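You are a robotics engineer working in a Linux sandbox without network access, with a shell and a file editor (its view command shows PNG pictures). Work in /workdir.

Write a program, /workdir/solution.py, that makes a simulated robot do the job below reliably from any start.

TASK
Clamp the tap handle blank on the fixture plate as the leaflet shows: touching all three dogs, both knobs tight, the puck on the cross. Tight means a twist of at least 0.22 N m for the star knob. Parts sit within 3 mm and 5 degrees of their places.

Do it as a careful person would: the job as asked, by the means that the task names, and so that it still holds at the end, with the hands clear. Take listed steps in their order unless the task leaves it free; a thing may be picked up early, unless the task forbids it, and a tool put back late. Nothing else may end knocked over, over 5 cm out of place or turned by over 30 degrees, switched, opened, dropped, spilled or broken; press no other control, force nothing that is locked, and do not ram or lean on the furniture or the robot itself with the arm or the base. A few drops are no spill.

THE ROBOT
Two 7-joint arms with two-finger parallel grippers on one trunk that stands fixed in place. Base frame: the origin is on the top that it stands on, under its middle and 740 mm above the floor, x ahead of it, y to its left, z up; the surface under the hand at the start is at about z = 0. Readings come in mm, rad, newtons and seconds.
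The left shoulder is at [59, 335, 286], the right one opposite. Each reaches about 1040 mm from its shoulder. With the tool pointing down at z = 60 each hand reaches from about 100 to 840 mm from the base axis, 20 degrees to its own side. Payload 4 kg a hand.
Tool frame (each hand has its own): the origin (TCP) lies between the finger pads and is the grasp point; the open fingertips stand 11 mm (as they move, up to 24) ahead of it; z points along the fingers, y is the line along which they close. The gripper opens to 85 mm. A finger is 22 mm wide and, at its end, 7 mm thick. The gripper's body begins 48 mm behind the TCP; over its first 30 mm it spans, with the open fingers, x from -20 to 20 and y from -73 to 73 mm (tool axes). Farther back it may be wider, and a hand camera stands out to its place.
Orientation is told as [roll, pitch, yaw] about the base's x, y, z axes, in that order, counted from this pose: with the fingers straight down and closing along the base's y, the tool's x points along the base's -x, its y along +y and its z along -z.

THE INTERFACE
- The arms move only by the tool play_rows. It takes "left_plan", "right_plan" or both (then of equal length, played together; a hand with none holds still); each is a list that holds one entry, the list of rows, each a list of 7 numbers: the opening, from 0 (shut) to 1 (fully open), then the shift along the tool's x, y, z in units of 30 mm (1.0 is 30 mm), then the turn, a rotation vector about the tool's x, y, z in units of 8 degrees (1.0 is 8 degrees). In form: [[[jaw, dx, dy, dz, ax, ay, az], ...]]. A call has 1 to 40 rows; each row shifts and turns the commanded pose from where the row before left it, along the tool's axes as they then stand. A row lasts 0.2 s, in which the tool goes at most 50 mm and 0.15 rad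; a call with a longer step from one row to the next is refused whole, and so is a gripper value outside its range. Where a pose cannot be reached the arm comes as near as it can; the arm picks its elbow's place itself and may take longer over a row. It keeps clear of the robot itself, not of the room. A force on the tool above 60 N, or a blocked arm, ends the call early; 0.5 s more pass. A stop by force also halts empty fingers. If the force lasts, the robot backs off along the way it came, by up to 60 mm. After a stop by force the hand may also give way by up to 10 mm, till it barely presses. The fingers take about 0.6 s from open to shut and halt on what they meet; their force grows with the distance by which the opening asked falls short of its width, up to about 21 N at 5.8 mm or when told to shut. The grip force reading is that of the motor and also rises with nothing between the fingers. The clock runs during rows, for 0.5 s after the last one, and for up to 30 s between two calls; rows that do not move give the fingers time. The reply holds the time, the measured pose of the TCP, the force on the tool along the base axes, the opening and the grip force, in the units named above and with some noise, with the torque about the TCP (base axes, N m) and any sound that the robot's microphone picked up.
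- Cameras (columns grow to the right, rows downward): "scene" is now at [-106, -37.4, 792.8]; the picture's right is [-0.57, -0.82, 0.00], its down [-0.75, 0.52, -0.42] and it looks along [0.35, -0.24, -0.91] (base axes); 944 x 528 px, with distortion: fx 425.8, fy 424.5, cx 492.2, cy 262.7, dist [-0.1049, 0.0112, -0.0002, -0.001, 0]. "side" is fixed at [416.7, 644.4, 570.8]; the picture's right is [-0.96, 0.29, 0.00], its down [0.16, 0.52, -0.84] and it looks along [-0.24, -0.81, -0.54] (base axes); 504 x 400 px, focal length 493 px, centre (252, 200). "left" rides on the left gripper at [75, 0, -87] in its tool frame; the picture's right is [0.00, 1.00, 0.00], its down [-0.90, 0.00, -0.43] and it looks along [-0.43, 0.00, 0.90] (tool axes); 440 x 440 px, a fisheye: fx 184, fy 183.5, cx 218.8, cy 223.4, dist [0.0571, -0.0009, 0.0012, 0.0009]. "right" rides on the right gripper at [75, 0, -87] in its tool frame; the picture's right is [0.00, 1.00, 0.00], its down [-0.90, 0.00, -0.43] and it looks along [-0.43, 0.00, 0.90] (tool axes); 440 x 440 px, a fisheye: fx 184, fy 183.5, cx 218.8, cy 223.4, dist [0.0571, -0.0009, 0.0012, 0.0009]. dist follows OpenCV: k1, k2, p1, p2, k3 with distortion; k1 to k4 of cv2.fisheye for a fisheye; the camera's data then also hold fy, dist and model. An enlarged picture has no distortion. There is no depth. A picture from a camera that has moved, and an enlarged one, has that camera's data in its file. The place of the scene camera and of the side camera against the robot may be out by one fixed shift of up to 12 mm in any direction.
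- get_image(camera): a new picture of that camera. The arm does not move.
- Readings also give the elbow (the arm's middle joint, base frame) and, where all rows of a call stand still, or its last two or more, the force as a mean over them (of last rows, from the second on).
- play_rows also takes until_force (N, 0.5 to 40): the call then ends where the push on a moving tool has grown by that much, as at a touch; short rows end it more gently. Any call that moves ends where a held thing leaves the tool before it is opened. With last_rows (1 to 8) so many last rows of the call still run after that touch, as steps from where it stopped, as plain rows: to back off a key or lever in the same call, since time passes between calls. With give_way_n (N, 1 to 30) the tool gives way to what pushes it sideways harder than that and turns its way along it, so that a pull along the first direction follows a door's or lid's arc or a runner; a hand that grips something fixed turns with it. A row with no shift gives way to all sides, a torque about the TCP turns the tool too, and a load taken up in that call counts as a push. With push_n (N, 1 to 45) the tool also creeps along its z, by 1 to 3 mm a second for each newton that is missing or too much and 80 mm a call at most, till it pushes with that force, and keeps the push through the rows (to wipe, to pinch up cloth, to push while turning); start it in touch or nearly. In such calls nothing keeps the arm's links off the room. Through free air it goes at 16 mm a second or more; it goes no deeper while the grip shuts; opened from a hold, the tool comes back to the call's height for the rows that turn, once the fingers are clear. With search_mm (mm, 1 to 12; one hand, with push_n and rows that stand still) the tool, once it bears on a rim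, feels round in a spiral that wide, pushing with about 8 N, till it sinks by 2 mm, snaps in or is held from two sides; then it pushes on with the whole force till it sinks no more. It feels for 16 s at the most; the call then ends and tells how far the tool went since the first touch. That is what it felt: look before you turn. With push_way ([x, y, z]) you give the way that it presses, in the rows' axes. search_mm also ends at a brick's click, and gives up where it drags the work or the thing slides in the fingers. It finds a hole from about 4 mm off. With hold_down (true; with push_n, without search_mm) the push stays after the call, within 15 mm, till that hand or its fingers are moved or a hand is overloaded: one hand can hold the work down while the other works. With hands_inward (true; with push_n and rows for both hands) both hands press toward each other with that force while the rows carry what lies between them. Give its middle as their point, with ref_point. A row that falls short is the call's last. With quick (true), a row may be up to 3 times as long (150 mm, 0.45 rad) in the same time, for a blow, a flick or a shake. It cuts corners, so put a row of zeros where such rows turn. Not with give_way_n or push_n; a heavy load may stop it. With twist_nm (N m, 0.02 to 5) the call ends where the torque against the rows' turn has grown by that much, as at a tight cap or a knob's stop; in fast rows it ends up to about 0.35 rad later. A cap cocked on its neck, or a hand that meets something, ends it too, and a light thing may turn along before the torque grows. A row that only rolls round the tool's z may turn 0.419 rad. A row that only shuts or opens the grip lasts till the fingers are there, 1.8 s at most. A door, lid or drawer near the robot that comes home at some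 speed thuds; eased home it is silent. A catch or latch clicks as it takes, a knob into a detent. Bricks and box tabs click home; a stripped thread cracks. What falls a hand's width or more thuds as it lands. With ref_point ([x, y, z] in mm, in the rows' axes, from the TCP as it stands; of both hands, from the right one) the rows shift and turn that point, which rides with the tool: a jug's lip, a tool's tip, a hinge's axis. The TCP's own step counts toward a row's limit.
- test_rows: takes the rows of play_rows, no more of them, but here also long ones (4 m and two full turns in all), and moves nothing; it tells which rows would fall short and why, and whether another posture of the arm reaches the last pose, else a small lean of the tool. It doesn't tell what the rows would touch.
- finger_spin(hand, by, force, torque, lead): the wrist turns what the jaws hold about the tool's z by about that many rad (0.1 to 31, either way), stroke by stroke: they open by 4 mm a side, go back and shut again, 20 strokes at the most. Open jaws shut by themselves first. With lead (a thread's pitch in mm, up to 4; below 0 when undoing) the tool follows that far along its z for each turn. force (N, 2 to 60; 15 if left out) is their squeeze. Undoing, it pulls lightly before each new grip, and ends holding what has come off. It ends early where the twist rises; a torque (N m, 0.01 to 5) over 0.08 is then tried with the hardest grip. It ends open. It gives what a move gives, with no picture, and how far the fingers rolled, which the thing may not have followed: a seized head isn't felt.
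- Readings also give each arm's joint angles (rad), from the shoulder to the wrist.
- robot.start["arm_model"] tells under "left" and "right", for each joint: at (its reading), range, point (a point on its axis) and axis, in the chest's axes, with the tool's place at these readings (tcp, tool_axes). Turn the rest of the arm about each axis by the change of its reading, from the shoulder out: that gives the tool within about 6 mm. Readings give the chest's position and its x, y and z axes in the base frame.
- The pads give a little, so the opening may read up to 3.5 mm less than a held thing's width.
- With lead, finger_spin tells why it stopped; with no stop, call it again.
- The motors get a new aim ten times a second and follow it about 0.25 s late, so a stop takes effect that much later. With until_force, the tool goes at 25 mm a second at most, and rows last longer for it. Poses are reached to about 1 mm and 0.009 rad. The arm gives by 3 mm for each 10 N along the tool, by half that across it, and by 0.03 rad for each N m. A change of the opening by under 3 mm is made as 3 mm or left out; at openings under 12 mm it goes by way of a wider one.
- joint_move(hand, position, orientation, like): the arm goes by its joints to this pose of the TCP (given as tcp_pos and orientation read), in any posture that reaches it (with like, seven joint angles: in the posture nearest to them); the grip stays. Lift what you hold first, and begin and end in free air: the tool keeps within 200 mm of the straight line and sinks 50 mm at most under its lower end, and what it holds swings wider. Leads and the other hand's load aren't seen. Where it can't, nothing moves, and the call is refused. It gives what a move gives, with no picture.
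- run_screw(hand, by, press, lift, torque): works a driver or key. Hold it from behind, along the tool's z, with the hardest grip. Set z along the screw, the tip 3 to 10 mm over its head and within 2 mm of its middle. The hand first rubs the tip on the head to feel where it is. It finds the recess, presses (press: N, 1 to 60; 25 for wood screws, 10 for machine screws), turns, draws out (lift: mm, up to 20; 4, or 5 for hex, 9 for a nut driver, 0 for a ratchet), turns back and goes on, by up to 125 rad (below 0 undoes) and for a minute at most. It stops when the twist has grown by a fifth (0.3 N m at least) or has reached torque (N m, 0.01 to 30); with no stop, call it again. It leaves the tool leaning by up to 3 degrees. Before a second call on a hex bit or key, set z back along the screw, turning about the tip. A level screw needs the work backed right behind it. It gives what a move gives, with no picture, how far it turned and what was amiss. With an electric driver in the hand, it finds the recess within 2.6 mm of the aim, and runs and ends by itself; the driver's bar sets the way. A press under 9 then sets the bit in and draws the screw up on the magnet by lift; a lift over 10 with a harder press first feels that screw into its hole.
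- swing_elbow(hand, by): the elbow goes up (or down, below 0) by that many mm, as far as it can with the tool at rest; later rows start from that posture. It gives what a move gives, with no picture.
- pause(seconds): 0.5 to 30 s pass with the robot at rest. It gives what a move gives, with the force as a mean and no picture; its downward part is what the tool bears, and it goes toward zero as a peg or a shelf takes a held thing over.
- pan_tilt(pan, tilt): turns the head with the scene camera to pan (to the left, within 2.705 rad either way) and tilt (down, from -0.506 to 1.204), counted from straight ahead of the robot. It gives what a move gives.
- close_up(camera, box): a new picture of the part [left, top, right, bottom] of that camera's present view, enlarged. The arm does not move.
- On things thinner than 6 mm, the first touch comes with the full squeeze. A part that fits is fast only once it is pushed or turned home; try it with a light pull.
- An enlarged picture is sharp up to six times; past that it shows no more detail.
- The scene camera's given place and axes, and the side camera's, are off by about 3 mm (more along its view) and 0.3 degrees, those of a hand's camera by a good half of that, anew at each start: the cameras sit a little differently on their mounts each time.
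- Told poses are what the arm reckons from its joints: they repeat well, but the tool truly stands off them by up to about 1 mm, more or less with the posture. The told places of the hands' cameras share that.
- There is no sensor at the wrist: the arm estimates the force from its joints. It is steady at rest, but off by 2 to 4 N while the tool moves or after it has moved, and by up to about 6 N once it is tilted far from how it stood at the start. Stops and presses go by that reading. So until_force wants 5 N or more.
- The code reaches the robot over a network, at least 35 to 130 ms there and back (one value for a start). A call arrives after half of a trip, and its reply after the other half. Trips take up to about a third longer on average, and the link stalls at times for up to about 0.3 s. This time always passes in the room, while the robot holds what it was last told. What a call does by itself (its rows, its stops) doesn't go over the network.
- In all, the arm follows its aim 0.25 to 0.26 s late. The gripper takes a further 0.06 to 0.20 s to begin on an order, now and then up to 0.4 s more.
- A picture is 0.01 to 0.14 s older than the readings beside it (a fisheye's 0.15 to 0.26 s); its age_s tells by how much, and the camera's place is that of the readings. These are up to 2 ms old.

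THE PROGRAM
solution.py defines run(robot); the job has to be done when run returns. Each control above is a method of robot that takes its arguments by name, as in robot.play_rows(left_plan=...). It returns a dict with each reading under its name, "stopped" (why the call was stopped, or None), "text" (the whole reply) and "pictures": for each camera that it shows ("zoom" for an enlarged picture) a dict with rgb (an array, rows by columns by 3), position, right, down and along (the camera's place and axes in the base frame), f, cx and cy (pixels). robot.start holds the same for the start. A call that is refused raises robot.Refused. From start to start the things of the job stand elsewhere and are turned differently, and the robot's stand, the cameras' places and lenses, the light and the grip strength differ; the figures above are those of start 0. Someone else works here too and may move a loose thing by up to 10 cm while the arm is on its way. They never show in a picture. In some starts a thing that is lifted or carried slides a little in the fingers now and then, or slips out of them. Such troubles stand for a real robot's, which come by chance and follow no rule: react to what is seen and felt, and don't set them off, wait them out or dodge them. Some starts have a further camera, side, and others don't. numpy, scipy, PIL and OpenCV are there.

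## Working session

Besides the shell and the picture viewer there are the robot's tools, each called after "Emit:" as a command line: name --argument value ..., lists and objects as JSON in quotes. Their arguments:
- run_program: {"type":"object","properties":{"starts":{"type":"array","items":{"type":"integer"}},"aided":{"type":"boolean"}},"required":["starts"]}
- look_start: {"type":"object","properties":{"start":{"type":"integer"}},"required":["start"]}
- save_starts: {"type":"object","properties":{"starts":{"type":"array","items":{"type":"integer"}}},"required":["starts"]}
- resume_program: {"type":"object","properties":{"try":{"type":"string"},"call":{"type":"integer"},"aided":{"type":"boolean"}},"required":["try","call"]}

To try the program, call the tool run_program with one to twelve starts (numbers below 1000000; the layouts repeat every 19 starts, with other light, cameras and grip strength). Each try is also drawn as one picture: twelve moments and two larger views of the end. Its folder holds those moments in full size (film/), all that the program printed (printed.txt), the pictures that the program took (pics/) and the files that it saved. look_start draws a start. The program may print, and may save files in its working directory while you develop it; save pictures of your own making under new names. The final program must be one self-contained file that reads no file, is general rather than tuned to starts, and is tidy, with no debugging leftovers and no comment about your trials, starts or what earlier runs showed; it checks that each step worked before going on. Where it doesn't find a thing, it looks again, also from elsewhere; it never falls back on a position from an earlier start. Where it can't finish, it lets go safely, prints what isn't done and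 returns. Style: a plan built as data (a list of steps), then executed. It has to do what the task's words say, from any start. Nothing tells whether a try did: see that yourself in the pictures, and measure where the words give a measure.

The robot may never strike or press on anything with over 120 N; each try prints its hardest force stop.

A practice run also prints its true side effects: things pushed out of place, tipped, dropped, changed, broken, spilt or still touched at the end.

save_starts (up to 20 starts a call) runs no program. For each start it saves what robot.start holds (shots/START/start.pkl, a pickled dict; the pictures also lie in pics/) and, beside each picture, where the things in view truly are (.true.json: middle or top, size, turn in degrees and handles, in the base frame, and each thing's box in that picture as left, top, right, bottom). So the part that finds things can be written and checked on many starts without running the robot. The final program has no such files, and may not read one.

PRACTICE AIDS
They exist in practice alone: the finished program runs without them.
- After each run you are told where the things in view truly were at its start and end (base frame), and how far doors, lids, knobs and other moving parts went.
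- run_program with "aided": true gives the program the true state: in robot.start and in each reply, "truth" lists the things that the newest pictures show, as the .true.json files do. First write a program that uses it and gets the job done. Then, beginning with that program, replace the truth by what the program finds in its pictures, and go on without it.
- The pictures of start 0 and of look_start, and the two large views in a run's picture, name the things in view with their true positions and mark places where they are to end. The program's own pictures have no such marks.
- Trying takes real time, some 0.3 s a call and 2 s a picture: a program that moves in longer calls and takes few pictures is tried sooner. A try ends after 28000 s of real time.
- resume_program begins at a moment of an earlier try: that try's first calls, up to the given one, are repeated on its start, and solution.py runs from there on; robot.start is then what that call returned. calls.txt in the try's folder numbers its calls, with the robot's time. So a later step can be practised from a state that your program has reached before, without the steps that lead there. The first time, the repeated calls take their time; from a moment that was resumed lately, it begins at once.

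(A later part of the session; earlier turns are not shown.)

```bash
cd /workdir; cat src/p1*.py src/p2*.py
```

```text
"""Clamp the tap handle blank on the fixture plate, in the order that the leaflet gives.

Poses are 4x4 matrices in the base frame. Lengths are in mm; angles are in degrees, joint angles in rad.
"""
import copy
import functools
import itertools
from collections import Counter
from dataclasses import dataclass

import cv2
import numpy as np
from scipy.spatial.transform import Rotation


class Trouble(Exception):
    """A move or a step did not turn out as meant."""


# ---------------------------------------------------------------- geometry

X, Y, Z = np.eye(3)
DOWN = np.diag([-1.0, 1.0, -1.0, 1.0])  # a tool with its fingers straight down


def norm(vectors):
    return np.linalg.norm(vectors, axis=-1)


def unit(vectors):
    return vectors / np.maximum(norm(vectors), 1e-9)[..., None]


def frame(axes, origin):
    pose = np.zeros(np.broadcast_shapes(np.shape(axes)[:-2], np.shape(origin)[:-1]) + (4, 4))
    pose[..., :3, :3], pose[..., :3, 3], pose[..., 3, 3] = axes, origin, 1
    return pose


def shift(x=0.0, y=0.0, z=0.0):
    return frame(np.eye(3), np.stack(np.broadcast_arrays(x, y, z), -1))


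def spin(vectors):
    """The rotation matrices of rotation vectors (rad)."""
    vectors = np.asarray(vectors, float)
    return Rotation.from_rotvec(vectors.reshape(-1, 3)).as_matrix().reshape(vectors.shape + (3,))


def turn(axis, degrees):
    return frame(spin(np.radians(degrees)[..., None] * axis), np.zeros(3))


def inverse(pose):
    back = np.swapaxes(pose[..., :3, :3], -1, -2)
    return frame(back, -(back @ pose[..., :3, 3:])[..., 0])


def carry(pose, points):
    """Points (n, 3), given in the frame of each pose, in the frame that the poses are given in."""
    return points @ np.swapaxes(pose[..., :3, :3], -1, -2) + pose[..., None, :3, 3]


def origin(pose):
    return pose[..., :3, 3]


def rotation_between(a, b):
    """The rotation vector (rad, base axes) that turns pose a into pose b."""
    matrix = b[..., :3, :3] @ np.swapaxes(a[..., :3, :3], -1, -2)
    return Rotation.from_matrix(matrix.reshape(-1, 3, 3)).as_rotvec().reshape(matrix.shape[:-1])


def apart(a, b):
    """How far two poses are apart, in mm and in degrees."""
    trace = (a[..., :3, :3] * b[..., :3, :3]).sum((-1, -2))
    return norm(origin(a) - origin(b)), np.degrees(np.arccos(np.clip((trace - 1) / 2, -1, 1)))


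def angle(a, b):
    return np.degrees(np.arccos(np.clip((unit(a) * unit(b)).sum(-1), -1, 1)))


def tilt(pose):
    return angle(pose[..., :3, 2], Z)


def heading(pose):
    return np.degrees(np.arctan2(pose[..., 1, 0], pose[..., 0, 0]))


def grid(*values):
    """All combinations of the values, as one flat array for each."""
    return [axis.ravel() for axis in np.meshgrid(*values, indexing='ij')]


# ---------------------------------------------------------------- the things of the job

@dataclass(frozen=True)
class Solid:
    """An upright prism: a box or, if round, a cylinder, which may have lobes. A box may slope down to its nose."""
    x: float
    y: float
    half_x: float
    half_y: float
    low: float
    high: float
    round: bool = False
    colour: str = ''
    lobe_depth: float = 0.0
    bevel: float = 0.0
    nose: tuple = (0.0, 0.0)  # length and drop of the slope


def box(length, width, low, high, x=0.0, y=0.0, **looks):
    return Solid(x, y, length / 2, width / 2, low, high, **looks)


def rod(diameter, low, high, x=0.0, y=0.0, **looks):
    return Solid(x, y, diameter / 2, diameter / 2, low, high, True, **looks)


def circle(diameter, x, y, z, lobe_depth=0.0):
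    around = np.linspace(0, 2 * np.pi, 49)
    radius = diameter / 2 - lobe_depth * np.sin(3 * around) ** 2
    return np.c_[x + radius * np.cos(around), y + radius * np.sin(around), np.full(49, z)]


PLATE_TOP = 18.0
STUDS = [(-90, -20), (90, -20)]
HOLES = [(u, v) for u in range(-135, 136, 45) for v in (-65, -20, 25, 70) if (u, v) not in STUDS]
FIXTURES = ('plate', 'board', 'leaflet')
PARTS = {'blank': 1, 'strip': 1, 'bar': 2, 'puck': 1, 'dog': 3, 'knob': 2, 'post': 2}  # how many there are of each
SYMMETRY = {'blank': 180, 'strip': 180, 'bar': 360, 'puck': 15, 'dog': 15, 'knob': 60, 'post': 15}
WIDTHS = {'blank': 55, 'strip': 55, 'bar': 24, 'puck': 30, 'dog': 16, 'knob': 37.5, 'post': 22}  # between the fingers

SOLIDS = {
    'plate': [box(320, 180, 0, PLATE_TOP)] + [rod(8, PLATE_TOP, 70, *stud) for stud in STUDS],
    'board': [box(230, 200, 0, 12, colour='plywood'), box(40, 170, 12, 28, -80, 0), box(40, 110, 12, 28, -10, 30),
              rod(7, 12, 22, 70, -28), rod(7, 12, 22, 70, 52)],
    'leaflet': [box(308, 420, -2, 0, 154)],
    'dog': [rod(16, 0, 22, colour='brass', bevel=0.3), rod(9.5, -13.5, 0, colour='brass')],
    'post': [rod(22, 0, 32, colour='grey', bevel=0.2), rod(9.5, -13.5, 0, colour='grey')],
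    'knob': [rod(41.8, 11.5, 23, colour='grey', lobe_depth=5, bevel=0.5), rod(18, 0, 11.5)],
    'puck': [rod(30, 0, 12, colour='blue', bevel=0.2), rod(24.7, 12, 16)],
    'strip': [box(250, 55, 0, 8, colour='fibreboard')],
    'blank': [box(250, 55, 0, 24, colour='walnut')],
    'bar': [box(103, 24, 0, 12, -4.5, colour='red', nose=(17, 9))],
    'column': [rod(112, 0, 345)],
    'mast': [rod(110, 0, 55), box(170, 76, 50, 120, -15), rod(130, 110, 900, -55)],
    'link': [rod(112, -56, 56)],
}
MARKS = {  # lines that show on a thing's upper side
    'plate': [circle(10, *hole, PLATE_TOP) for hole in HOLES],
    'board': [circle(10.5, *hole, 28) for hole in ((-80, -60), (-80, 0), (-80, 60), (-10, 0), (-10, 60))],
    'blank': [circle(diameter, 0, 0, 24) for diameter in (37.7, 41.9)],
    'bar': [circle(9.6, 0, 0, 12), np.array([[30, -12, 12], [30, 12, 12]])],
}
FACES = {'puck': [(16, 'steel'), (0, 'blue')]}  # the height and the colour of an upper and a lower face
EXTENT = {kind: max(np.hypot(abs(s.x) + s.half_x, abs(s.y) + s.half_y) for s in solids) + 20
          for kind, solids in SOLIDS.items()}


def is_round(kind):
    return SOLIDS[kind][0].round


def attitudes(tilts, step=360, spins=(0,)):
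    """Ways to stand or lie: spun about the own axis, then tilted toward azimuths a step apart."""
    tilts, azimuths, spins = grid(tilts, np.arange(0, 360, step), spins)
    return (turn(Z, azimuths) @ turn(Y, tilts) @ turn(Z, spins))[(tilts % 180 > 0) | (azimuths == 0)]


@dataclass(eq=False)
class Thing:
    kind: str
    pose: np.ndarray

    @property
    def centre(self):
        solid = SOLIDS[self.kind][0]
        return (self.pose @ [solid.x, solid.y, (solid.low + solid.high) / 2, 1])[:3]

    def turn_by(self, vector):
        """Turns the thing about its centre by a rotation vector (rad)."""
        self.pose = frame(spin(vector), self.centre) @ shift(*-self.centre) @ self.pose


def solid_distance(solid, points):
    """The signed distance from a solid of points given in its thing's frame."""
    def outside(a, b):
        return np.sqrt(np.maximum(a, 0) ** 2 + np.maximum(b, 0) ** 2) + np.minimum(np.maximum(a, b), 0)

    x, y, z = points[..., 0] - solid.x, points[..., 1] - solid.y, points[..., 2]
    if solid.round:
        side = np.sqrt(x * x + y * y) - solid.half_x
        if solid.lobe_depth:
            side += solid.lobe_depth * np.sin(3 * np.arctan2(y, x)) ** 2
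    else:
        side = outside(np.abs(x) - solid.half_x, np.abs(y) - solid.half_y)
    nose, drop = solid.nose
    top = solid.high - drop * np.clip((x - solid.half_x) / nose + 1, 0, 1) if nose else solid.high
    return outside(side, np.maximum(solid.low - z, z - top))


@functools.cache
def rims_of(solid):
    """The closed upper and lower outline of a solid."""
    if solid.round:
        return (circle(2 * (solid.half_x - solid.bevel), solid.x, solid.y, solid.high - solid.bevel / 2, solid.lobe_depth),
                circle(2 * solid.half_x, solid.x, solid.y, solid.low, solid.lobe_depth))
    x, y, (nose, drop) = solid.half_x, solid.half_y, solid.nose
    side = [(-x, y, 0), (x - nose, y, 0), (x, y, -drop)] if nose else [(-x, y, 0), (x, y, 0)]
    upper = np.array([*(np.array(side) * [1, -1, 1]), *side[::-1], (-x, -y, 0)]) + [solid.x, solid.y, solid.high]
    return upper, upper * [1, 1, 0] + solid.low * Z


@functools.cache
def balls_of(kind):
    """Balls (x, y, z, radius) that fill a thing."""
    balls = []
    for solid in SOLIDS[kind]:
        half = np.array([solid.half_x, solid.half_y, (solid.high - solid.low) / 2])
        radius = min(half.min(), 8)
        spans = [np.linspace(radius - h, h - radius, int(np.ceil((h - radius) / 7)) + 1) for h in half]
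        points = np.stack(grid(*spans), -1)
        if solid.round:
            points[:, :2] = unit(points[:, :2]) * np.abs(points[:, :2]).max(1, keepdims=True)
        balls += [[*point, radius] for point in points + [solid.x, solid.y, (solid.high + solid.low) / 2]]
    return np.array(balls)


def carry_balls(pose, balls):
    return np.c_[carry(pose, balls[:, :3]), balls[:, 3]]


def fingertip(opening):
    """How far the fingertips stand ahead of the TCP."""
    return np.sqrt(57.1 ** 2 - (opening / 2 - 5) ** 2) - 32.9


def gripper_balls(opening):
    """Balls (x, y, z, radius) that fill the gripper, in the tool frame; the first eight are the fingertips' corners."""
    tip, half = fingertip(opening), opening / 2
    knuckle, link = np.array([half + 14, tip - 53]), np.array([30 + opening / 4.2, -88])
    finger = [(x, half + y, tip, 0) for x in (-11, 11) for y in (0, 7)]
    finger += [(x, half + 3.5, tip - z, 3.5) for x in (-7.5, 0, 7.5) for z in (3.5, 9, 15, 22, 29, 36)]
    finger += [(x, half + 7, tip - z, 6.5) for x in (-4.5, 4.5) for z in (13, 22, 31)]
    finger += [(0, half + 10, tip - 41, 11)]
    finger += [(0, *(knuckle + share * (link - knuckle)), 14 + 4 * share) for share in (0, 0.33, 0.67, 1)]
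    balls = [(x, side * y, z, radius) for x, y, z, radius in finger for side in (1, -1)]
    balls += [(0, y, z, 21) for y in (-20, 0, 20) for z in (-68, -88)]
    balls += [(0, 0, -118, 40), (0, 0, -145, 40), (-38, 0, -98, 20), (-38, 0, -114, 20), (52, 0, -105, 18),
              (83, 0, -100, 24)]
    balls += [(57, y, -155, 27) for y in (-28, 0, 28)] + [(0, 0, z, 46) for z in (-185, -225, -265, -310)]
    return np.array(balls, float)


def lowest(poses, balls):
    """The height of the lowest point of balls that ride with the poses."""
    heights = (poses[..., 2, :3] @ ball[:3] - ball[3] for ball in balls)
    return functools.reduce(np.minimum, heights) + poses[..., 2, 3]


class World:
    """What is known to stand on the table. Beyond the area of the job the hands keep high."""

    def __init__(self, things=()):
        self.things = list(things)
        self.lost = []  # things that are no longer where they were last known to be
        self.area = None

    def all(self, kind):
        return [thing for thing in self.things if thing.kind == kind]

    @property
    def plate(self):
        return self.all('plate')[0]

    def add(self, thing):
        self.things.append(thing)
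        if thing.kind != 'leaflet':
            places = carry(thing.pose, np.vstack(rims_of(SOLIDS[thing.kind][0])))[:, :2]
            corners = np.vstack([places - 100, places + 100, *(() if self.area is None else self.area)])
            self.area = corners.min(0), corners.max(0)

    def forget(self, thing):
        self.things.remove(thing)
        self.lost.append(thing)

    def missing(self, kind):
        return PARTS[kind] - len(self.all(kind))

    def distance_to_limits(self, points, floor):
        """The distance of points from a floor over the table and from the limits that the hands keep within."""
        x, y, z = np.moveaxis(points, -1, 0)
        if self.area is None:
            above = z - 270
        else:
            inside = np.minimum(points[..., :2] - self.area[0], self.area[1] - points[..., :2]).min(-1)
            above = np.minimum(z - floor, np.maximum(inside, z - 170))
        return np.minimum(above, np.minimum(640 - x, 830 - np.abs(y)))

    def distance_to_things(self, points, others=(), ignore=()):
        """The distance of points from the nearest thing, up to 70 mm."""
        flat = points.reshape(-1, 3)
        nearest = np.full(len(flat), 70.0)
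        bounds = flat[:, :2].min(0), flat[:, :2].max(0)
        for thing in [*self.things, *others]:
            place = origin(thing.pose)[:2]
            if thing in ignore or norm(place - np.clip(place, *bounds)) > EXTENT[thing.kind] + 70:
                continue
            local = carry(inverse(thing.pose), flat)
            for solid in SOLIDS[thing.kind]:
                near = np.flatnonzero((np.abs(local[:, 0] - solid.x) < solid.half_x + 70)
                                      & (np.abs(local[:, 1] - solid.y) < solid.half_y + 70)
                                      & (local[:, 2] < solid.high + 70))
                nearest[near] = np.minimum(nearest[near], solid_distance(solid, local[near]))
        return nearest.reshape(points.shape[:-1])

    def distance(self, points, others=(), ignore=(), floor=0.0):
        return np.minimum(self.distance_to_limits(points, floor), self.distance_to_things(points, others, ignore))
```

```bash
cd /workdir; cat src/p3*.py src/p4*.py
```

```text
# ---------------------------------------------------------------- the arms

FULL_OPENING = 85.0
HIGH = 88.0  # the height that hands and loads keep when they travel


class Arm:
    """One arm: its kinematics, its free paths and its moves."""

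    def __init__(self, cell, side, start):
        self.cell, self.side = cell, side
        self.opening = min(FULL_OPENING, start[side + '_width'])
        self.held, self.hold, self.held_width = None, None, 0  # the load, its pose in the tool frame and its width
        self.failures = []  # tool poses at which something went wrong
        model = start['arm_model'][side]
        chest = frame(np.transpose(start['chest axes']), start['chest position'])
        self.at, self.limits = np.array(model['at']), np.array(model['range'])
        self.points = carry(chest, np.array(model['point']))
        self.axes = unit(np.array(model['axis']) @ chest[:3, :3].T)
        self.model_tool = chest @ frame(np.transpose(model['tool_axes']), model['tcp'])
        self.twists = np.zeros((7, 4, 4))
        self.twists[:, :3, :3] = np.cross(np.eye(3), self.axes[:, None])
        self.twists[:, :3, 3] = np.cross(self.points, self.axes)
        self.upright, points, axes = self.forward(np.zeros(7))
        self.signs = np.sign([axis[1 if joint % 2 else 2] for joint, axis in enumerate(axes)])
        self.shoulder = np.array([*points[0, :2], points[1, 2]])
        self.lengths = np.diff([*points[1::2, 2], self.upright[2, 3]])
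        self.column = Thing('column', shift(*self.shoulder[:2]))
        outward = np.sign(self.shoulder[1])
        self.rest = shift(*(self.shoulder + [170, 295 * outward, 50])) @ turn(Z, 180 + 60 * outward) @ DOWN
        self.at_rest = self.as_obstacles(self.posture(self.rest)[0])

    # readings

    def reading(self, name):
        return np.array(self.cell.reply[f'{self.side}_{name}'], float)

    @property
    def pose(self):
        axes = Rotation.from_euler('xyz', self.reading('orientation')).as_matrix()
        return frame(axes, self.reading('tcp_pos')) @ DOWN

    @property
    def joints(self):
        return self.reading('joint angles')

    @property
    def width(self):
        return float(self.reading('width'))

    @property
    def resting(self):
        return apart(self.pose, self.rest)[0] < 20

    # kinematics

    def forward(self, joints):
        """The tool's pose and a point and the axis of each joint."""
        change = (joints - self.at)[..., None, None]
        links = np.eye(4) + np.sin(change) * self.twists + (1 - np.cos(change)) * (self.twists @ self.twists)
        for joint in range(1, 7):
            links[..., joint, :, :] = links[..., joint - 1, :, :] @ links[..., joint, :, :]
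        points = carry(links, self.points[:, None])[..., 0, :]
        return links[..., 6, :, :] @ self.model_tool, points, (links[..., :3, :3] @ self.axes[..., None])[..., 0]

    def posture(self, poses):
        """Rough joint angles for tool poses with the elbow up, and how far (rad) they keep from all limits."""
        upper, fore, hand = self.lengths
        x, y, z = np.moveaxis(origin(poses) - hand * poses[..., :3, 2] - self.shoulder, -1, 0)
        span = np.sqrt(x * x + y * y + z * z)
        bend = np.arccos(np.clip((span ** 2 - upper ** 2 - fore ** 2) / (2 * upper * fore), -1, 1))
        swing = np.arctan2(y, x)
        lift = np.arctan2(np.hypot(x, y), z) - np.arctan2(fore * np.sin(bend), upper + fore * np.cos(bend))
        forearm = spin(swing[..., None] * Z) @ spin((lift + bend)[..., None] * Y)
        wrist = np.swapaxes(forearm, -1, -2) @ poses[..., :3, :3] @ self.upright[:3, :3].T
        joints = self.signs * np.stack([swing, lift, 0 * swing, bend, np.arctan2(wrist[..., 1, 2], wrist[..., 0, 2]),
                                        np.arccos(np.clip(wrist[..., 2, 2], -1, 1)),
                                        np.arctan2(wrist[..., 2, 1], -wrist[..., 2, 0])], -1)
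        room = np.minimum(joints - self.limits[:, 0], self.limits[:, 1] - joints) - [0.9, 0, 0, 0, 1.3, 0, 0.25]
        return joints, np.minimum(room.min(-1), np.minimum(bend - 0.35, np.abs(joints[..., 5]) - 0.25))

    def solve(self, pose, joints):
        """The joint angles for a tool pose, near the given ones."""
        for _ in range(6):
            tool, points, axes = self.forward(joints)
            miss = np.r_[(origin(pose) - origin(tool)) / 300, rotation_between(tool, pose)]
            jacobian = np.hstack([np.cross(axes, origin(tool) - points) / 300, axes])
            joints = joints + jacobian @ np.linalg.solve(jacobian.T @ jacobian + 1e-3 * np.eye(6), miss)
        return joints

    def effort(self, poses, since=None):
        """A cost of going to tool poses: about the seconds it takes, more near joint limits, infinite beyond."""
        joints, room = self.posture(poses)
        seconds = np.abs(joints - (self.joints if since is None else since)).max(-1) / 0.6
        return np.where(room > 0.04, seconds + 25 * np.maximum(0, 0.3 - room), np.inf)

    # free paths

    def link_points(self, joints):
        shoulder, elbow, wrist = np.moveaxis(self.forward(joints)[1][..., 1::2, None, :], -3, 0)
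        share = np.linspace(0.2, 1, 5)[:, None]
        return np.concatenate([shoulder + share * (elbow - shoulder), elbow + share * (wrist - elbow)], -2)

    def as_obstacles(self, joints):
        points = [*self.link_points(joints), *carry(self.forward(joints)[0], np.outer([-30, -110, -200], Z))]
        return [Thing('link', shift(*point)) for point in points]

    @property
    def other(self):
        return next(arm for arm in self.cell.arms if arm is not self)

    def link_clearance(self, joints, others=None):
        """How far the upper arm and forearm keep from everything; the other arm counts as resting unless given."""
        body = [part for part in self.cell.trunk if part is not self.column] + (others or self.other.at_rest)
        return self.cell.world.distance(self.link_points(joints), body).min(-1) - 50

    def balls(self):
        """The balls of the gripper and of what it holds."""
        if self.held is None:
            return gripper_balls(self.opening)
        return np.vstack([gripper_balls(self.width), carry_balls(self.hold, balls_of(self.held.kind))])

    def clearance(self, poses, balls, ignore=(), floor=0.0, others=None):
        """How far balls that ride with the tool keep from everything, at each of the poses."""
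        body = self.cell.trunk + (others or self.other.at_rest)
        return (self.cell.world.distance(carry(poses, balls[:, :3]), body, ignore, floor) - balls[:, 3]).min(-1)

    def route(self, goal):
        """Tool poses along a free way to the goal, or None."""
        start, balls = self.pose, self.balls()
        others = self.other.as_obstacles(self.other.joints)
        ends = self.clearance(np.array([start, goal]), balls, floor=HIGH - 18, others=others)
        first, last = self.joints, self.solve(goal, self.posture(goal)[0])
        middle = self.posture(shift(*(self.shoulder + [300, -0.45 * self.shoulder[1], 20])) @ turn(Z, 180) @ DOWN)[0]
        raised = [[self.solve(shift(z=rise) @ start, first), self.solve(shift(z=rise) @ goal, last)]
                  for rise in (40, 90, 160)]
        ways = [[], raised[0][:1], raised[0][1:], *raised, [middle], [raised[1][0], middle, raised[1][1]]]
        for growth, vias in itertools.product((0.1, 0.0), ways):
            stops = [first, *vias, last]
            joints = np.vstack([np.linspace(a, b, int(np.abs(a - b).max() / 0.04) + 2)
                                for a, b in zip(stops, stops[1:])])
            if np.abs(np.clip(joints, *self.limits.T) - joints).max() > 0.02:
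                continue
            poses = self.forward(joints)[0]
            share = np.linspace(0, 1, len(poses))[:, None]
            poses[:, :3, 3] += (1 - share) * origin(start - poses[0]) + share * origin(goal - poses[-1])
            wanted = np.minimum(15, np.minimum(ends[0] - 2 + growth * apart(poses, start)[0],
                                               ends[1] - 2 + growth * apart(poses, goal)[0]))
            links = self.link_clearance(joints, others)
            if (growth or wanted.min() > 0) and links.min() > min(0, links[0] - 10) \
                    and (self.clearance(poses, balls, floor=HIGH - 18, others=others) >= wanted).all():
                return [*poses[1:-1], goal]
        return None

    # moves

    def rows(self, poses, step=40.0, twist=7.5):
        """Rows that lead from the present pose along the poses, each of at most `step` mm and `twist` degrees."""
        path = np.array([self.pose, *poses])
        length, swing = apart(path[:-1], path[1:])
        marks = np.r_[0, np.cumsum(np.maximum(np.maximum(length / step, swing / twist), 1e-6))]
        rows, last = [], path[0]
        for mark in np.linspace(0, marks[-1], int(np.ceil(marks[-1])) + 1)[1:]:
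            leg = min(np.searchsorted(marks, mark), len(poses))
            a, b, share = path[leg - 1], path[leg], (mark - marks[leg - 1]) / (marks[leg] - marks[leg - 1])
            pose = frame(spin(share * rotation_between(a, b)) @ a[:3, :3], origin(a + share * (b - a)))
            change = inverse(last) @ pose
            rows.append(self.row(origin(change), np.degrees(rotation_between(np.eye(4), change))))
            last = pose
        return rows

    def row(self, move=(0, 0, 0), degrees=(0, 0, 0)):
        return [self.opening / FULL_OPENING, *(float(mm) / 30 for mm in move), *(float(d) / 8 for d in degrees)]

    def play(self, rows, **options):
        """Plays rows; tells why they were stopped, or None."""
        for first in range(0, len(rows), 40):
            self.cell.call('play_rows', **{self.side + '_plan': [rows[first:first + 40]]}, **options)
            if self.held and self.width < 4:
                thing = self.give_up_load()
                raise Trouble(f'the {thing.kind} slipped out of the fingers')
            if self.cell.reply['stopped']:
                break
        return self.cell.reply['stopped']

    def go(self, *poses):
        """Moves through free air and checks that the hand has arrived."""
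        length = apart(self.pose, poses[-1])[0]
        stopped = self.play(self.rows(poses) + [self.row()])
        distance, degrees = apart(self.pose, poses[-1])
        if stopped or distance > 6 + 0.015 * length or degrees > 2.5:
            self.fail(poses[-1], f'the {self.side} hand did not arrive ({stopped or "it fell short"})')

    def travel(self, goal):
        path = self.route(goal)
        if path is None:
            self.fail(goal, f'no free way for the {self.side} hand')
        self.go(*path)
        elbows = self.forward(np.array([self.joints, self.posture(goal)[0]]))[1][:, 3]
        if norm(elbows[1] - elbows[0]) > 90:
            self.cell.call('swing_elbow', hand=self.side, by=float(elbows[1, 2] - elbows[0, 2] + 10))

    def feel(self, goal, beyond=(0, 0, 0), force=7.0):
        """Moves gently to the goal and on by `beyond`, unless it meets something; tells how far it is from the goal."""
        left = apart(self.pose, goal)[0]
        while True:
            stopped = self.play(self.rows([shift(*beyond) @ goal], step=5) + [self.row()], until_force=force)
            before, left = left, apart(self.pose, goal)[0]
            if not stopped or left < 1.5 or before - left < 1:
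                return left

    def roll(self, degrees, lead=0.0, step=23.9, **options):
        """Rolls the tool about its z, following a thread's lead; tells why it was stopped, or None."""
        count = int(abs(degrees) // step) + 1
        return self.play([self.row(lead * degrees / 360 / count * Z, degrees / count * Z)] * count, **options)

    def own_axes(self, vector):
        return [float(part) for part in vector @ self.pose[:3, :3]]

    def set_opening(self, opening):
        self.opening = float(np.clip(opening, 0, FULL_OPENING))
        self.play([self.row()])

    def give_up_load(self):
        """Notes that the fingers no longer hold their load, which then has to be looked for."""
        thing, self.held = self.held, None
        thing.pose = self.pose @ self.hold
        self.cell.world.lost.append(thing)
        return thing

    def fail(self, pose, message):
        self.failures.append(pose)
        raise Trouble(message)


# ---------------------------------------------------------------- cameras

def picture_pose(picture):
    return frame(np.column_stack([picture['right'], picture['down'], picture['along']]), picture['position'])


class Camera:
    """The scene camera or a hand's camera, with the correction found for its mount."""

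    def __init__(self, cell, name, picture, arm=None):
        self.cell, self.name, self.lens, self.arm = cell, name, picture, arm
        self.mount = inverse(arm.pose) @ picture_pose(picture) if arm else picture_pose(picture)
        self.correction = np.eye(4)
        self.stiffness = 0.3 / np.repeat([2.0, 0.003] if arm else [8.0, 0.005], 3) ** 2  # against shifts and turns
        logs = np.log(picture['rgb'].reshape(-1, 3) + 8.0)
        self.cast = np.median(logs - logs[:, 1:2], 0)  # the tint of the light

    @property
    def pose(self):
        return self.arm.pose @ self.mount if self.arm else self.mount

    def pixels(self, points):
        """Where points, given in the camera's frame, lie in its plain picture."""
        sideways = np.maximum(norm(points[:, :2]), 1e-9)
        off_axis = np.arctan2(sideways, points[:, 2])
        if self.lens.get('model') != 'fisheye':
            off_axis = np.tan(np.minimum(off_axis, 1.0))
        k1, k2 = self.lens.get('dist', (0, 0))[:2]
        radius = self.lens['f'] * off_axis * (1 + k1 * off_axis ** 2 + k2 * off_axis ** 4)
        return [self.lens['cx'], self.lens['cy']] + points[:, :2] * (radius / sideways)[:, None]

    def look(self, point, half_width):
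        """An enlarged picture of what lies within half_width (mm) to either side of the point."""
        size = np.array(self.lens['rgb'].shape[1::-1])
        local = carry(inverse(self.pose), np.array([point], float))[0]
        half = half_width * norm(local) / local[2] * np.array([1, size[1] / size[0], 0])
        corners = self.pixels(local + half * [[-1, -1, 0], [1, -1, 0], [-1, 1, 0], [1, 1, 0]])
        low = np.clip([corners[::2, 0].max(), corners[:2, 1].max()], 0, size - 20)
        high = np.clip([corners[1::2, 0].min(), corners[2:, 1].min()], low + 20, size)
        reply = self.cell.robot.close_up(camera=self.name, box=[int(round(edge)) for edge in (*low, *high)])
        view = View(self, reply['pictures']['zoom'])
        if self.arm:
            view.cover(carry_balls(self.arm.pose, gripper_balls(self.arm.width)))
        return view
```

```bash
cd /workdir; cat src/p5*.py
```

```text
# ---------------------------------------------------------------- finding things by their edges

COLOURS = {  # how well a pixel's log(red/green) and log(green/blue) fit a material, from 0 to 1
    'brass': lambda rg, gb: (gb - 0.45) / 0.2,
    'grey': lambda rg, gb: (0.33 - np.abs(rg + gb)) / 0.12,
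    'blue': lambda rg, gb: (-rg - gb - 0.2) / 0.2,
    'steel': lambda rg, gb: (rg + gb + 0.4) / 0.2,
    'red': lambda rg, gb: (rg - 0.4) / 0.2,
    'plywood': lambda rg, gb: (rg + gb - 0.15) / 0.15,
    'fibreboard': lambda rg, gb: np.minimum(gb - rg - 0.01, gb - 0.1) / 0.06,
    'walnut': lambda rg, gb: np.minimum(rg - gb + 0.09, rg - 0.13) / 0.06,
}
DIRECTIONS = 12


class View:
    """An enlarged picture, reduced to its sharp edges and its colours."""

    def __init__(self, camera, picture):
        self.camera, self.told = camera, picture_pose(picture)
        self.focal, self.middle = picture['f'], np.array([picture['cx'], picture['cy']])
        self.rgb = picture['rgb']
        self.size = np.array(self.rgb.shape[1::-1])
        self.hidden = np.zeros(self.rgb.shape[:2], np.uint8)
        smooth = cv2.GaussianBlur(self.rgb.astype(np.float32), (0, 0), 0.8)
        light = cv2.GaussianBlur(smooth, (0, 0), 3) + 15
        across, down = cv2.Sobel(smooth, -1, 1, 0) / light, cv2.Sobel(smooth, -1, 0, 1) / light
        xx, xy, yy = (cv2.transform(a * b, np.ones((1, 3))) for a, b in ((across, across), (across, down), (down, down)))
        self.normal = 0.5 * np.arctan2(2 * xy, xx - yy)
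        slope = np.sqrt(xx + yy)
        rows, columns = np.indices(slope.shape, np.float32)
        cos, sin = np.cos(self.normal), np.sin(self.normal)
        far_back, back, ahead, far_ahead = (
            cv2.remap(slope, columns + step * cos, rows + step * sin, cv2.INTER_LINEAR, borderMode=cv2.BORDER_REPLICATE)
            for step in (-3, -1, 1, 3))
        self.offset = (ahead - back) / np.maximum(2 * (2 * slope - ahead - back), 1e-6)
        noise = np.percentile(slope[::3, ::3], 30)
        crest = np.maximum(slope - (far_back + far_ahead) / 2 - 0.7 * noise, 0) * (np.abs(self.offset) < 0.7)
        self.strength = crest / (crest + 1.5 * noise + 0.01)

    @property
    def pose(self):
        return self.told @ self.camera.correction

    @property
    def eye(self):
        return origin(self.pose)

    def project(self, points):
        local = carry(inverse(self.pose), points)
        return self.middle + self.focal * local[..., :2] / np.maximum(local[..., 2:], 1)

    def rays(self, pixels):
        return np.c_[(pixels - self.middle) / self.focal, np.ones(len(pixels))] @ self.pose[:3, :3].T

    def onto_level(self, rays, height):
        return self.eye[:2] + rays[:, :2] * (height - self.eye[2]) / np.minimum(rays[:, 2:], -0.05)

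    def cover(self, balls):
        """Marks what the balls (base frame) hide."""
        depth = carry(inverse(self.pose), balls[:, :3])[:, 2]
        for pixel, radius, z in zip(self.project(balls[:, :3]), balls[:, 3], depth):
            if z > radius + 10:
                cv2.circle(self.hidden, tuple(map(int, pixel)), int(self.focal * (radius + 1) / z), 1, -1)

    def cover_things(self, things):
        for thing in things:
            for solid in SOLIDS[thing.kind]:
                corners = carry(thing.pose, np.vstack(rims_of(solid)))
                corners = corners[carry(inverse(self.pose), corners)[:, 2] > 60]
                if len(corners):
                    cv2.fillConvexPoly(self.hidden, cv2.convexHull(self.project(corners).astype(np.int32)), 1)

    def without(self, things):
        """The same view with the edges of these things taken out."""
        view = copy.copy(self)
        view.strength = self.strength.copy()
        for thing in things:
            points = outline(thing.kind, thing.pose, self.eye, 1.5)[0]
            radius = int(1.5 + self.focal / norm(thing.centre - self.eye))
            for pixel in self.project(points[self.shows(points)]).astype(int).tolist():
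                cv2.circle(view.strength, pixel, radius, 0, -1)
        return view

    def footprint(self, nearest):
        """The corners of the part of the table that the view takes in."""
        places = self.onto_level(self.rays(self.size * np.array([[0, 0], [0, 1], [1, 0], [1, 1]])), 20)
        return np.clip([places.min(0), places.max(0)], [nearest, -830], [640, 830])

    def index(self, pixels):
        column, row = np.moveaxis(np.clip(np.rint(pixels), 0, self.size - 1).astype(int), -1, 0)
        return row, column

    def shows(self, points):
        pixels = self.project(points)
        return ((pixels > 2) & (pixels < self.size - 3)).all(-1) & (self.hidden[self.index(pixels)] == 0)

    def colour_fit(self, colour, points):
        logs = np.log(self.rgb[self.index(self.project(points))] + 8.0) - self.camera.cast
        return np.clip(COLOURS[colour](logs[..., 0] - logs[..., 1], logs[..., 1] - logs[..., 2]), 0, 1)

    def edge_maps(self, corner, shape, cell, height):
        """The edges as seen on a level grid, one map for each direction, each edge spread by a cell."""
        rows, columns = np.nonzero((self.strength > 0.15) & (self.hidden == 0))
        pixels, normal = np.c_[columns, rows], self.normal[rows, columns]
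        places = self.onto_level(self.rays(pixels), height)
        cells = np.rint((places - corner) / cell).astype(int)
        inside = ((cells >= 0) & (cells < shape)).all(1)
        along = self.onto_level(self.rays((pixels + np.c_[-np.sin(normal), np.cos(normal)])[inside]), height)
        maps = np.zeros((DIRECTIONS, *shape), np.float32)
        np.maximum.at(maps, (direction_of(along - places[inside]), *cells[inside].T), self.strength[rows, columns][inside])
        maps = np.maximum(maps, 0.8 * np.maximum(np.roll(maps, 1, 0), np.roll(maps, -1, 0)))
        maps = np.array([0.3 * layer + 0.7 * cv2.dilate(layer, np.ones((3, 3))) for layer in maps])
        return maps - 0.6 * maps.mean(0)

    def match(self, points, tangents, reach):
        """For model edges: their normals, how far along these the picture's edges lie, and how good these are."""
        sight = points - self.eye
        normals = unit(np.cross(sight, tangents))
        pixels = self.project(points)
        along = unit(self.project(points + 0.1 * tangents) - pixels)
        across = along[:, ::-1] * [1, -1]
        per_mm = ((self.project(points + 0.1 * normals) - pixels) * across).sum(1)[:, None] / 0.1
        steps = np.linspace(-2, 2, int(np.clip(5 * reach * np.median(np.abs(per_mm)), 7, 61)) | 1) * reach
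        index = self.index(pixels[:, None] + (steps * per_mm)[..., None] * across[:, None])
        normal = np.stack([np.cos(self.normal[index]), np.sin(self.normal[index])], -1)
        found = np.stack(index[::-1], -1) + np.clip(self.offset[index], -1, 1)[..., None] * normal
        gaps = ((found - pixels[:, None]) * across[:, None]).sum(-1) / per_mm
        quality = self.strength[index] * (normal * across[:, None]).sum(-1) ** 12 * np.exp(-0.5 * (gaps / reach) ** 2)
        best = np.arange(len(points)), quality.argmax(1)
        return normals, gaps[best], quality[best]


def direction_of(vectors):
    return np.rint(np.arctan2(vectors[:, 1], vectors[:, 0]) / np.pi * DIRECTIONS).astype(int) % DIRECTIONS


def outline(kind, pose, eye, spacing):
    """Evenly spread points on the edges of a thing that show from the eye, and the edges' directions there."""
    eye = carry(inverse(pose), eye[None])[0]
    starts, ends = [], []
    for solid in SOLIDS[kind]:
        upper, lower = rims_of(solid)
        sides = np.diff(lower, axis=0)
        facing = (eye[0] - lower[:-1, 0]) * sides[:, 1] > (eye[1] - lower[:-1, 1]) * sides[:, 0]
        corners = (facing != np.roll(facing, 1)) | (facing & (not solid.round))
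        for a, b, shown in ((upper, upper[1:], facing | (eye[2] > solid.high)),
                            (lower, lower[1:], facing | (eye[2] < solid.low)), (upper, lower[:-1], corners)):
            starts.append(a[:-1][shown])
            ends.append(b[shown])
    for line in MARKS.get(kind, ()):
        if eye[2] > line[0, 2]:
            starts.append(line[:-1])
            ends.append(line[1:])
    starts, edges = np.vstack(starts), np.vstack(ends) - np.vstack(starts)
    lengths = norm(np.cross(edges, unit(eye - starts))) + 1e-6
    total = np.cumsum(lengths)
    marks = np.arange(spacing / 2, total[-1], spacing)
    which = np.searchsorted(total, marks)
    points = starts[which] + edges[which] * (1 - (total[which] - marks) / lengths[which])[:, None]
    sight = sight_lines(points, eye)
    shown = np.min([solid_distance(solid, sight).min(1) for solid in SOLIDS[kind]], 0) > -0.3
    return carry(pose, points[shown]), unit(edges[which][shown]) @ pose[:3, :3].T


def sight_lines(points, eye):
    return points[:, None] + unit(eye - points)[:, None] * np.array([1.5, 3, 6, 10, 15, 21, 28, 36, 46, 58])[:, None]


@functools.cache
def skin_of(kind):
    """A kind's colour, and points just inside the solids that have it."""
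    solids = [solid for solid in SOLIDS[kind] if solid.colour]
    points = []
    for solid in solids:
        rim = np.vstack([rim[:-1:max(1, len(rim) // 6)] for rim in rims_of(solid)])
        inward = [solid.x, solid.y, (solid.low + solid.high) / 2] - rim
        points.append(rim + 0.05 * inward + 1.5 * unit(inward))
    return (solids[0].colour, np.vstack(points)) if solids else (None, None)


def search(kind, views, rests, low, high, heights, cell, count):
    """The likeliest poses of a kind with its middle between the places low and high and at one of the heights."""
    height, middle = np.mean(heights), Thing(kind, np.eye(4)).centre
    border = int((EXTENT[kind] * (2 if kind == 'leaflet' else 1) + np.ptp(heights)) / cell) + 4
    inner = np.ceil((high - low) / cell).astype(int) + 1
    corner, shape = low - border * cell, inner + 2 * border
    colour, skin = skin_of(kind)
    level = np.stack([*grid(*(corner[i] + cell * np.arange(shape[i]) for i in range(2))), np.full(shape.prod(), height)], -1)
    layers = [[*view.edge_maps(corner, shape, cell, height),
               (view.colour_fit(colour, level) - 1).reshape(shape).astype(np.float32) if colour else None]
              for view in views]
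    centre = np.r_[(low + high) / 2, height]
    slack = int(np.ptp(heights) / 2 / cell) + 1
    found = []
    for rest in rests:
        pose = shift(*centre) @ rest @ shift(*-middle)
        totals = np.zeros((len(heights), *inner), np.float32)
        for view, maps in zip(views, layers):
            points, tangents = outline(kind, pose, view.eye, max(2.5 * cell, EXTENT[kind] / 12))
            places = view.onto_level(points - view.eye, height)
            directions = direction_of(view.onto_level(points + 0.1 * tangents - view.eye, height) - places)
            parts = [(places, directions, 1 / (len(places) + 6))]
            if colour:
                parts.append((view.onto_level(carry(pose, skin) - view.eye, height), [DIRECTIONS] * len(skin), 0.4 / len(skin)))
            score = 0
            for places, channels, weight in parts:
                cells = np.clip(np.rint((places - centre[:2]) / cell).astype(int) + border - slack, 0, 2 * (border - slack))
                total = np.zeros(inner + 2 * slack, np.float32)
                for channel, (i, j) in zip(channels, cells.tolist()):
                    total += maps[channel][i:i + len(total), j:j + total.shape[1]]
                score = score + weight * total
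            slant = (centre - view.eye)[:2] / (view.eye[2] - height)
            for total, z in zip(totals, heights):
                i, j = np.clip(np.rint(slant * (z - height) / cell).astype(int) + slack, 0, 2 * slack)
                total += score[i:i + inner[0], j:j + inner[1]]
        best = totals.max(0)
        for _ in range(min(count, 4)):
            i, j = np.unravel_index(best.argmax(), best.shape)
            place = np.r_[low + cell * np.array([i, j]), heights[totals[:, i, j].argmax()]]
            found.append((best[i, j] / len(views), shift(*(place - centre)) @ pose))
            near = int(12 / cell)
            best[max(0, i - near):i + near, max(0, j - near):j + near] = -9
    return sorted(found, key=lambda item: -item[0])


def in_sight(points, thing, view, world):
    """Which points of a thing lie in a view, with no other thing before them."""
    shown = view.shows(points)
    if world:
        shown &= world.distance_to_things(sight_lines(points, view.eye), ignore=[thing]).min(1) > -1
    return shown


def evidence(thing, view, world, reach):
    """The thing's edges that the view can show, matched with the picture's; and the share of all edges that they are."""
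    points, tangents = outline(thing.kind, thing.pose, view.eye, np.clip(EXTENT[thing.kind] / 35, 1, 4))
    shown = in_sight(points, thing, view, world)
    if not shown.any():
        return points[:0], points[:0], points[:0, 0], points[:0, 0], 0.0
    return points[shown], *view.match(points[shown], tangents[shown], reach), shown.mean()


def support(thing, views, world=None):
    """How well the views bear a thing's pose out (0 to 1), and the share of its edges that they can show."""
    matches = [evidence(thing, view, world, 0.25 + 0.7 * norm(thing.centre - view.eye) / view.focal) for view in views]
    quality = np.concatenate([match[3] for match in matches])
    score = quality.sum() / (len(quality) + 10)
    colour, skin = skin_of(thing.kind)
    if colour:
        points = carry(thing.pose, skin)
        fits = np.concatenate([view.colour_fit(colour, points)[in_sight(points, thing, view, world)] for view in views])
        score *= min(1, 0.3 + 1.4 * fits.mean()) if len(fits) else 1
    for view, ((height, colour), side) in itertools.product(views, zip(FACES.get(thing.kind, ()), (1, -1))):
        points = carry(thing.pose, circle(14, 0, 0, height))
        shown = in_sight(points, thing, view, world)
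        if shown.any() and angle(view.eye - thing.centre, side * thing.pose[:3, 2]) < 70:
            score *= 0.65 + 0.35 * view.colour_fit(colour, points[shown]).mean()
    return score, max(match[4] for match in matches)


ANY_WAY = np.eye(6)
LEVEL = np.eye(6)[[0, 1, 2, 5]]
SLIDING = np.eye(6)[[0, 1, 5]]


def fit(thing, views, freedom, world=None, reaches=(2.0, 1.4, 1.0, 0.7, 0.5, 0.4)):
    """Moves a thing within its freedom (rows of shifts and turns) until its edges lie on those of the views."""
    for reach in reaches:
        points, normals, gaps, quality = (np.concatenate(parts) for parts in
                                          zip(*(evidence(thing, view, world, reach)[:4] for view in views)))
        jacobian = np.c_[normals, np.cross(points - thing.centre, normals) / 20] @ freedom.T
        step = robust_step(jacobian, gaps, quality, reach, 0.15 * np.eye(len(freedom))) @ freedom
        thing.pose = shift(*step[:3]) @ thing.pose
        thing.turn_by(step[3:] / 20)
    return thing


def robust_step(jacobian, gaps, quality, reach, damping, pull=0.0):
    weights = quality
    for _ in range(3):
        step = np.linalg.solve(jacobian.T * weights @ jacobian + damping, jacobian.T * weights @ gaps + pull)
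        weights = quality / (1 + ((gaps - jacobian @ step) / (0.5 * reach)) ** 2)
    return step


def calibrate(plate, views, world=None):
    """Finds the plate's place together with how the cameras of the views sit on their mounts."""
    cameras = list(dict.fromkeys(view.camera for view in views))
    prior = np.concatenate([[0, 0, 0]] + [camera.stiffness for camera in cameras])
    for reach in (5, 4, 3, 2, 1.4, 1.0, 0.7, 0.5, 0.4):
        jacobians, gaps, weights = [], [], []
        for view in views:
            points, normals, gap, quality, _ = evidence(plate, view, world, reach)
            jacobian = np.zeros((len(points), len(prior)))
            jacobian[:, :3] = np.c_[normals, np.cross(points - plate.centre, normals)] @ SLIDING.T
            first, axes = 3 + 6 * cameras.index(view.camera), view.pose[:3, :3]
            jacobian[:, first:first + 6] = -np.c_[normals @ axes, np.cross(points - view.eye, normals) @ axes]
            jacobians.append(jacobian)
            gaps.append(gap)
            weights.append(quality)
        state = np.concatenate([[0, 0, 0]] + [np.r_[origin(camera.correction), rotation_between(np.eye(4), camera.correction)]
                                              for camera in cameras])
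        step = robust_step(np.vstack(jacobians), np.concatenate(gaps), np.concatenate(weights), reach,
                           np.diag(prior + 1e-3), -prior * state)
        plate.pose = shift(*step[:2]) @ plate.pose @ turn(Z, np.degrees(step[2]))
        for camera, change in zip(cameras, step[3:].reshape(-1, 6)):
            camera.correction = camera.correction @ frame(spin(change[3:]), change[:3])


@dataclass(frozen=True)
class Sweep:
    """How an overview is searched for a kind."""
    rests: np.ndarray
    height: float  # of the thing's centre
    cell: float
    window: float  # the width searched with one perspective, as a share of the eye's height
    nearest: float = -50.0  # how far ahead of the robot the search begins


SWEEPS = {
    'plate': Sweep(turn(Z, np.arange(0, 360, 3.0)), 9, 3, 1.0),
    'board': Sweep(turn(Z, np.arange(0, 360, 3.0)), 6, 3, 1.0),
    'leaflet': Sweep(turn(Z, np.arange(-20, 21, 2.0)) @ turn(Y, -59.0), 131, 4, 0.12, 420),
    'blank': Sweep(turn(Z, np.arange(0, 180, 2.0)), 32, 3, 0.6),
    'strip': Sweep(turn(Z, np.arange(0, 180, 2.0)), 24, 3, 1.0),
    'bar': Sweep(turn(Z, np.arange(0, 360, 5.0)), 26, 2.5, 0.6),
    'puck': Sweep(attitudes((0, 40, 110), 45), 20, 2, 0.35),
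    'dog': Sweep(np.vstack([attitudes((0, 45), 45), attitudes((95,), 20)]), 24, 2, 0.2),
    'knob': Sweep(np.vstack([attitudes((0,), spins=range(0, 60, 15)), attitudes((45,), 45, (0, 30))]), 24, 2, 0.25),
    'post': Sweep(np.vstack([attitudes((0, 45), 45), attitudes((95,), 15)]), 26, 2, 0.18),
}
CLOSE_RESTS = {
    'puck': attitudes((0, 35, 60, 90, 120, 150, 180), 20),
    'dog': attitudes((0, 25, 48, 70, 90, 105, 180), 15),
    'knob': np.vstack([attitudes((0, 180), spins=range(0, 60, 10)), attitudes((30, 52), 20, (0, 20, 40)),
                       attitudes((90, 135), 20, (30,))]),
    'post': attitudes((0, 25, 48, 70, 90, 102, 180), 15),
}
WIDE_REACHES = (5, 3, 2, 1.4, 1.0, 0.7, 0.5, 0.4)
CONFIRMED = 0.42  # the support from which a thing counts as found
CONVINCING = 0.5  # the support from which no other pose is tried for a thing that is where it was expected


def sightings(kind, views):
    """Rough guesses of where things of a kind are in overviews, the likeliest first."""
    sweep, found = SWEEPS[kind], []
    for view in views:
        low, high = view.footprint(sweep.nearest)
        counts = np.ceil((high - low) / (sweep.window * view.eye[2])).astype(int)
        for index in np.ndindex(*counts):
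            first, last = (low + (high - low) * (np.array(index) + side) / counts for side in (0, 1))
            found += search(kind, [view], sweep.rests, first, last, [sweep.height], sweep.cell, PARTS.get(kind, 1))
    guesses = []
    for score, pose in sorted(found, key=lambda item: -item[0]):
        guess = Thing(kind, pose)
        if score > 0.13 and len(guesses) < 8 \
                and all(norm(guess.centre - other.centre) > min(EXTENT[kind] / 2, 40) for other in guesses):
            guesses.append(guess)
    return guesses


def levelled(thing):
    """A copy of a thing that is turned upright."""
    level = copy.copy(thing)
    level.turn_by(np.radians(tilt(thing.pose)) * unit(np.cross(thing.pose[:3, 2], Z)))
    return level


def identify(guess, views, world):
    """The pose that close views from several sides bear out best for a thing near the guess, with its support."""
    kind, place = guess.kind, guess.centre
    if is_round(kind):
        rests, reach, cell, reaches = CLOSE_RESTS[kind], 20, 1.2, WIDE_REACHES[2:]
    else:
        yaws, pitches, rolls = grid(heading(guess.pose) + np.add.outer(range(0, SYMMETRY[kind], 180), range(-6, 7, 2)).ravel(),
                                    (0, -6, 6, -13, 13), (0, -20, 20))
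        rests, reach, cell, reaches = turn(Z, yaws) @ turn(Y, pitches) @ turn(X, rolls), 25, 2.0, WIDE_REACHES[1:]
    heights = np.arange(max(4, place[2] - 22), place[2] + 23, 2.0)
    rated = []
    for _, pose in search(kind, views, rests, place[:2] - reach, place[:2] + reach, heights, cell, 1)[:7]:
        thing = fit(Thing(kind, pose), views, ANY_WAY, world, reaches)
        rated.append((support(thing, views, world)[0], thing))
        if tilt(thing.pose) < (8 if is_round(kind) else 15):
            level = fit(levelled(thing), views, LEVEL, world, reaches)
            rated.append((support(level, views, world)[0] * 1.12, level))
    return max(rated, key=lambda item: item[0])
```

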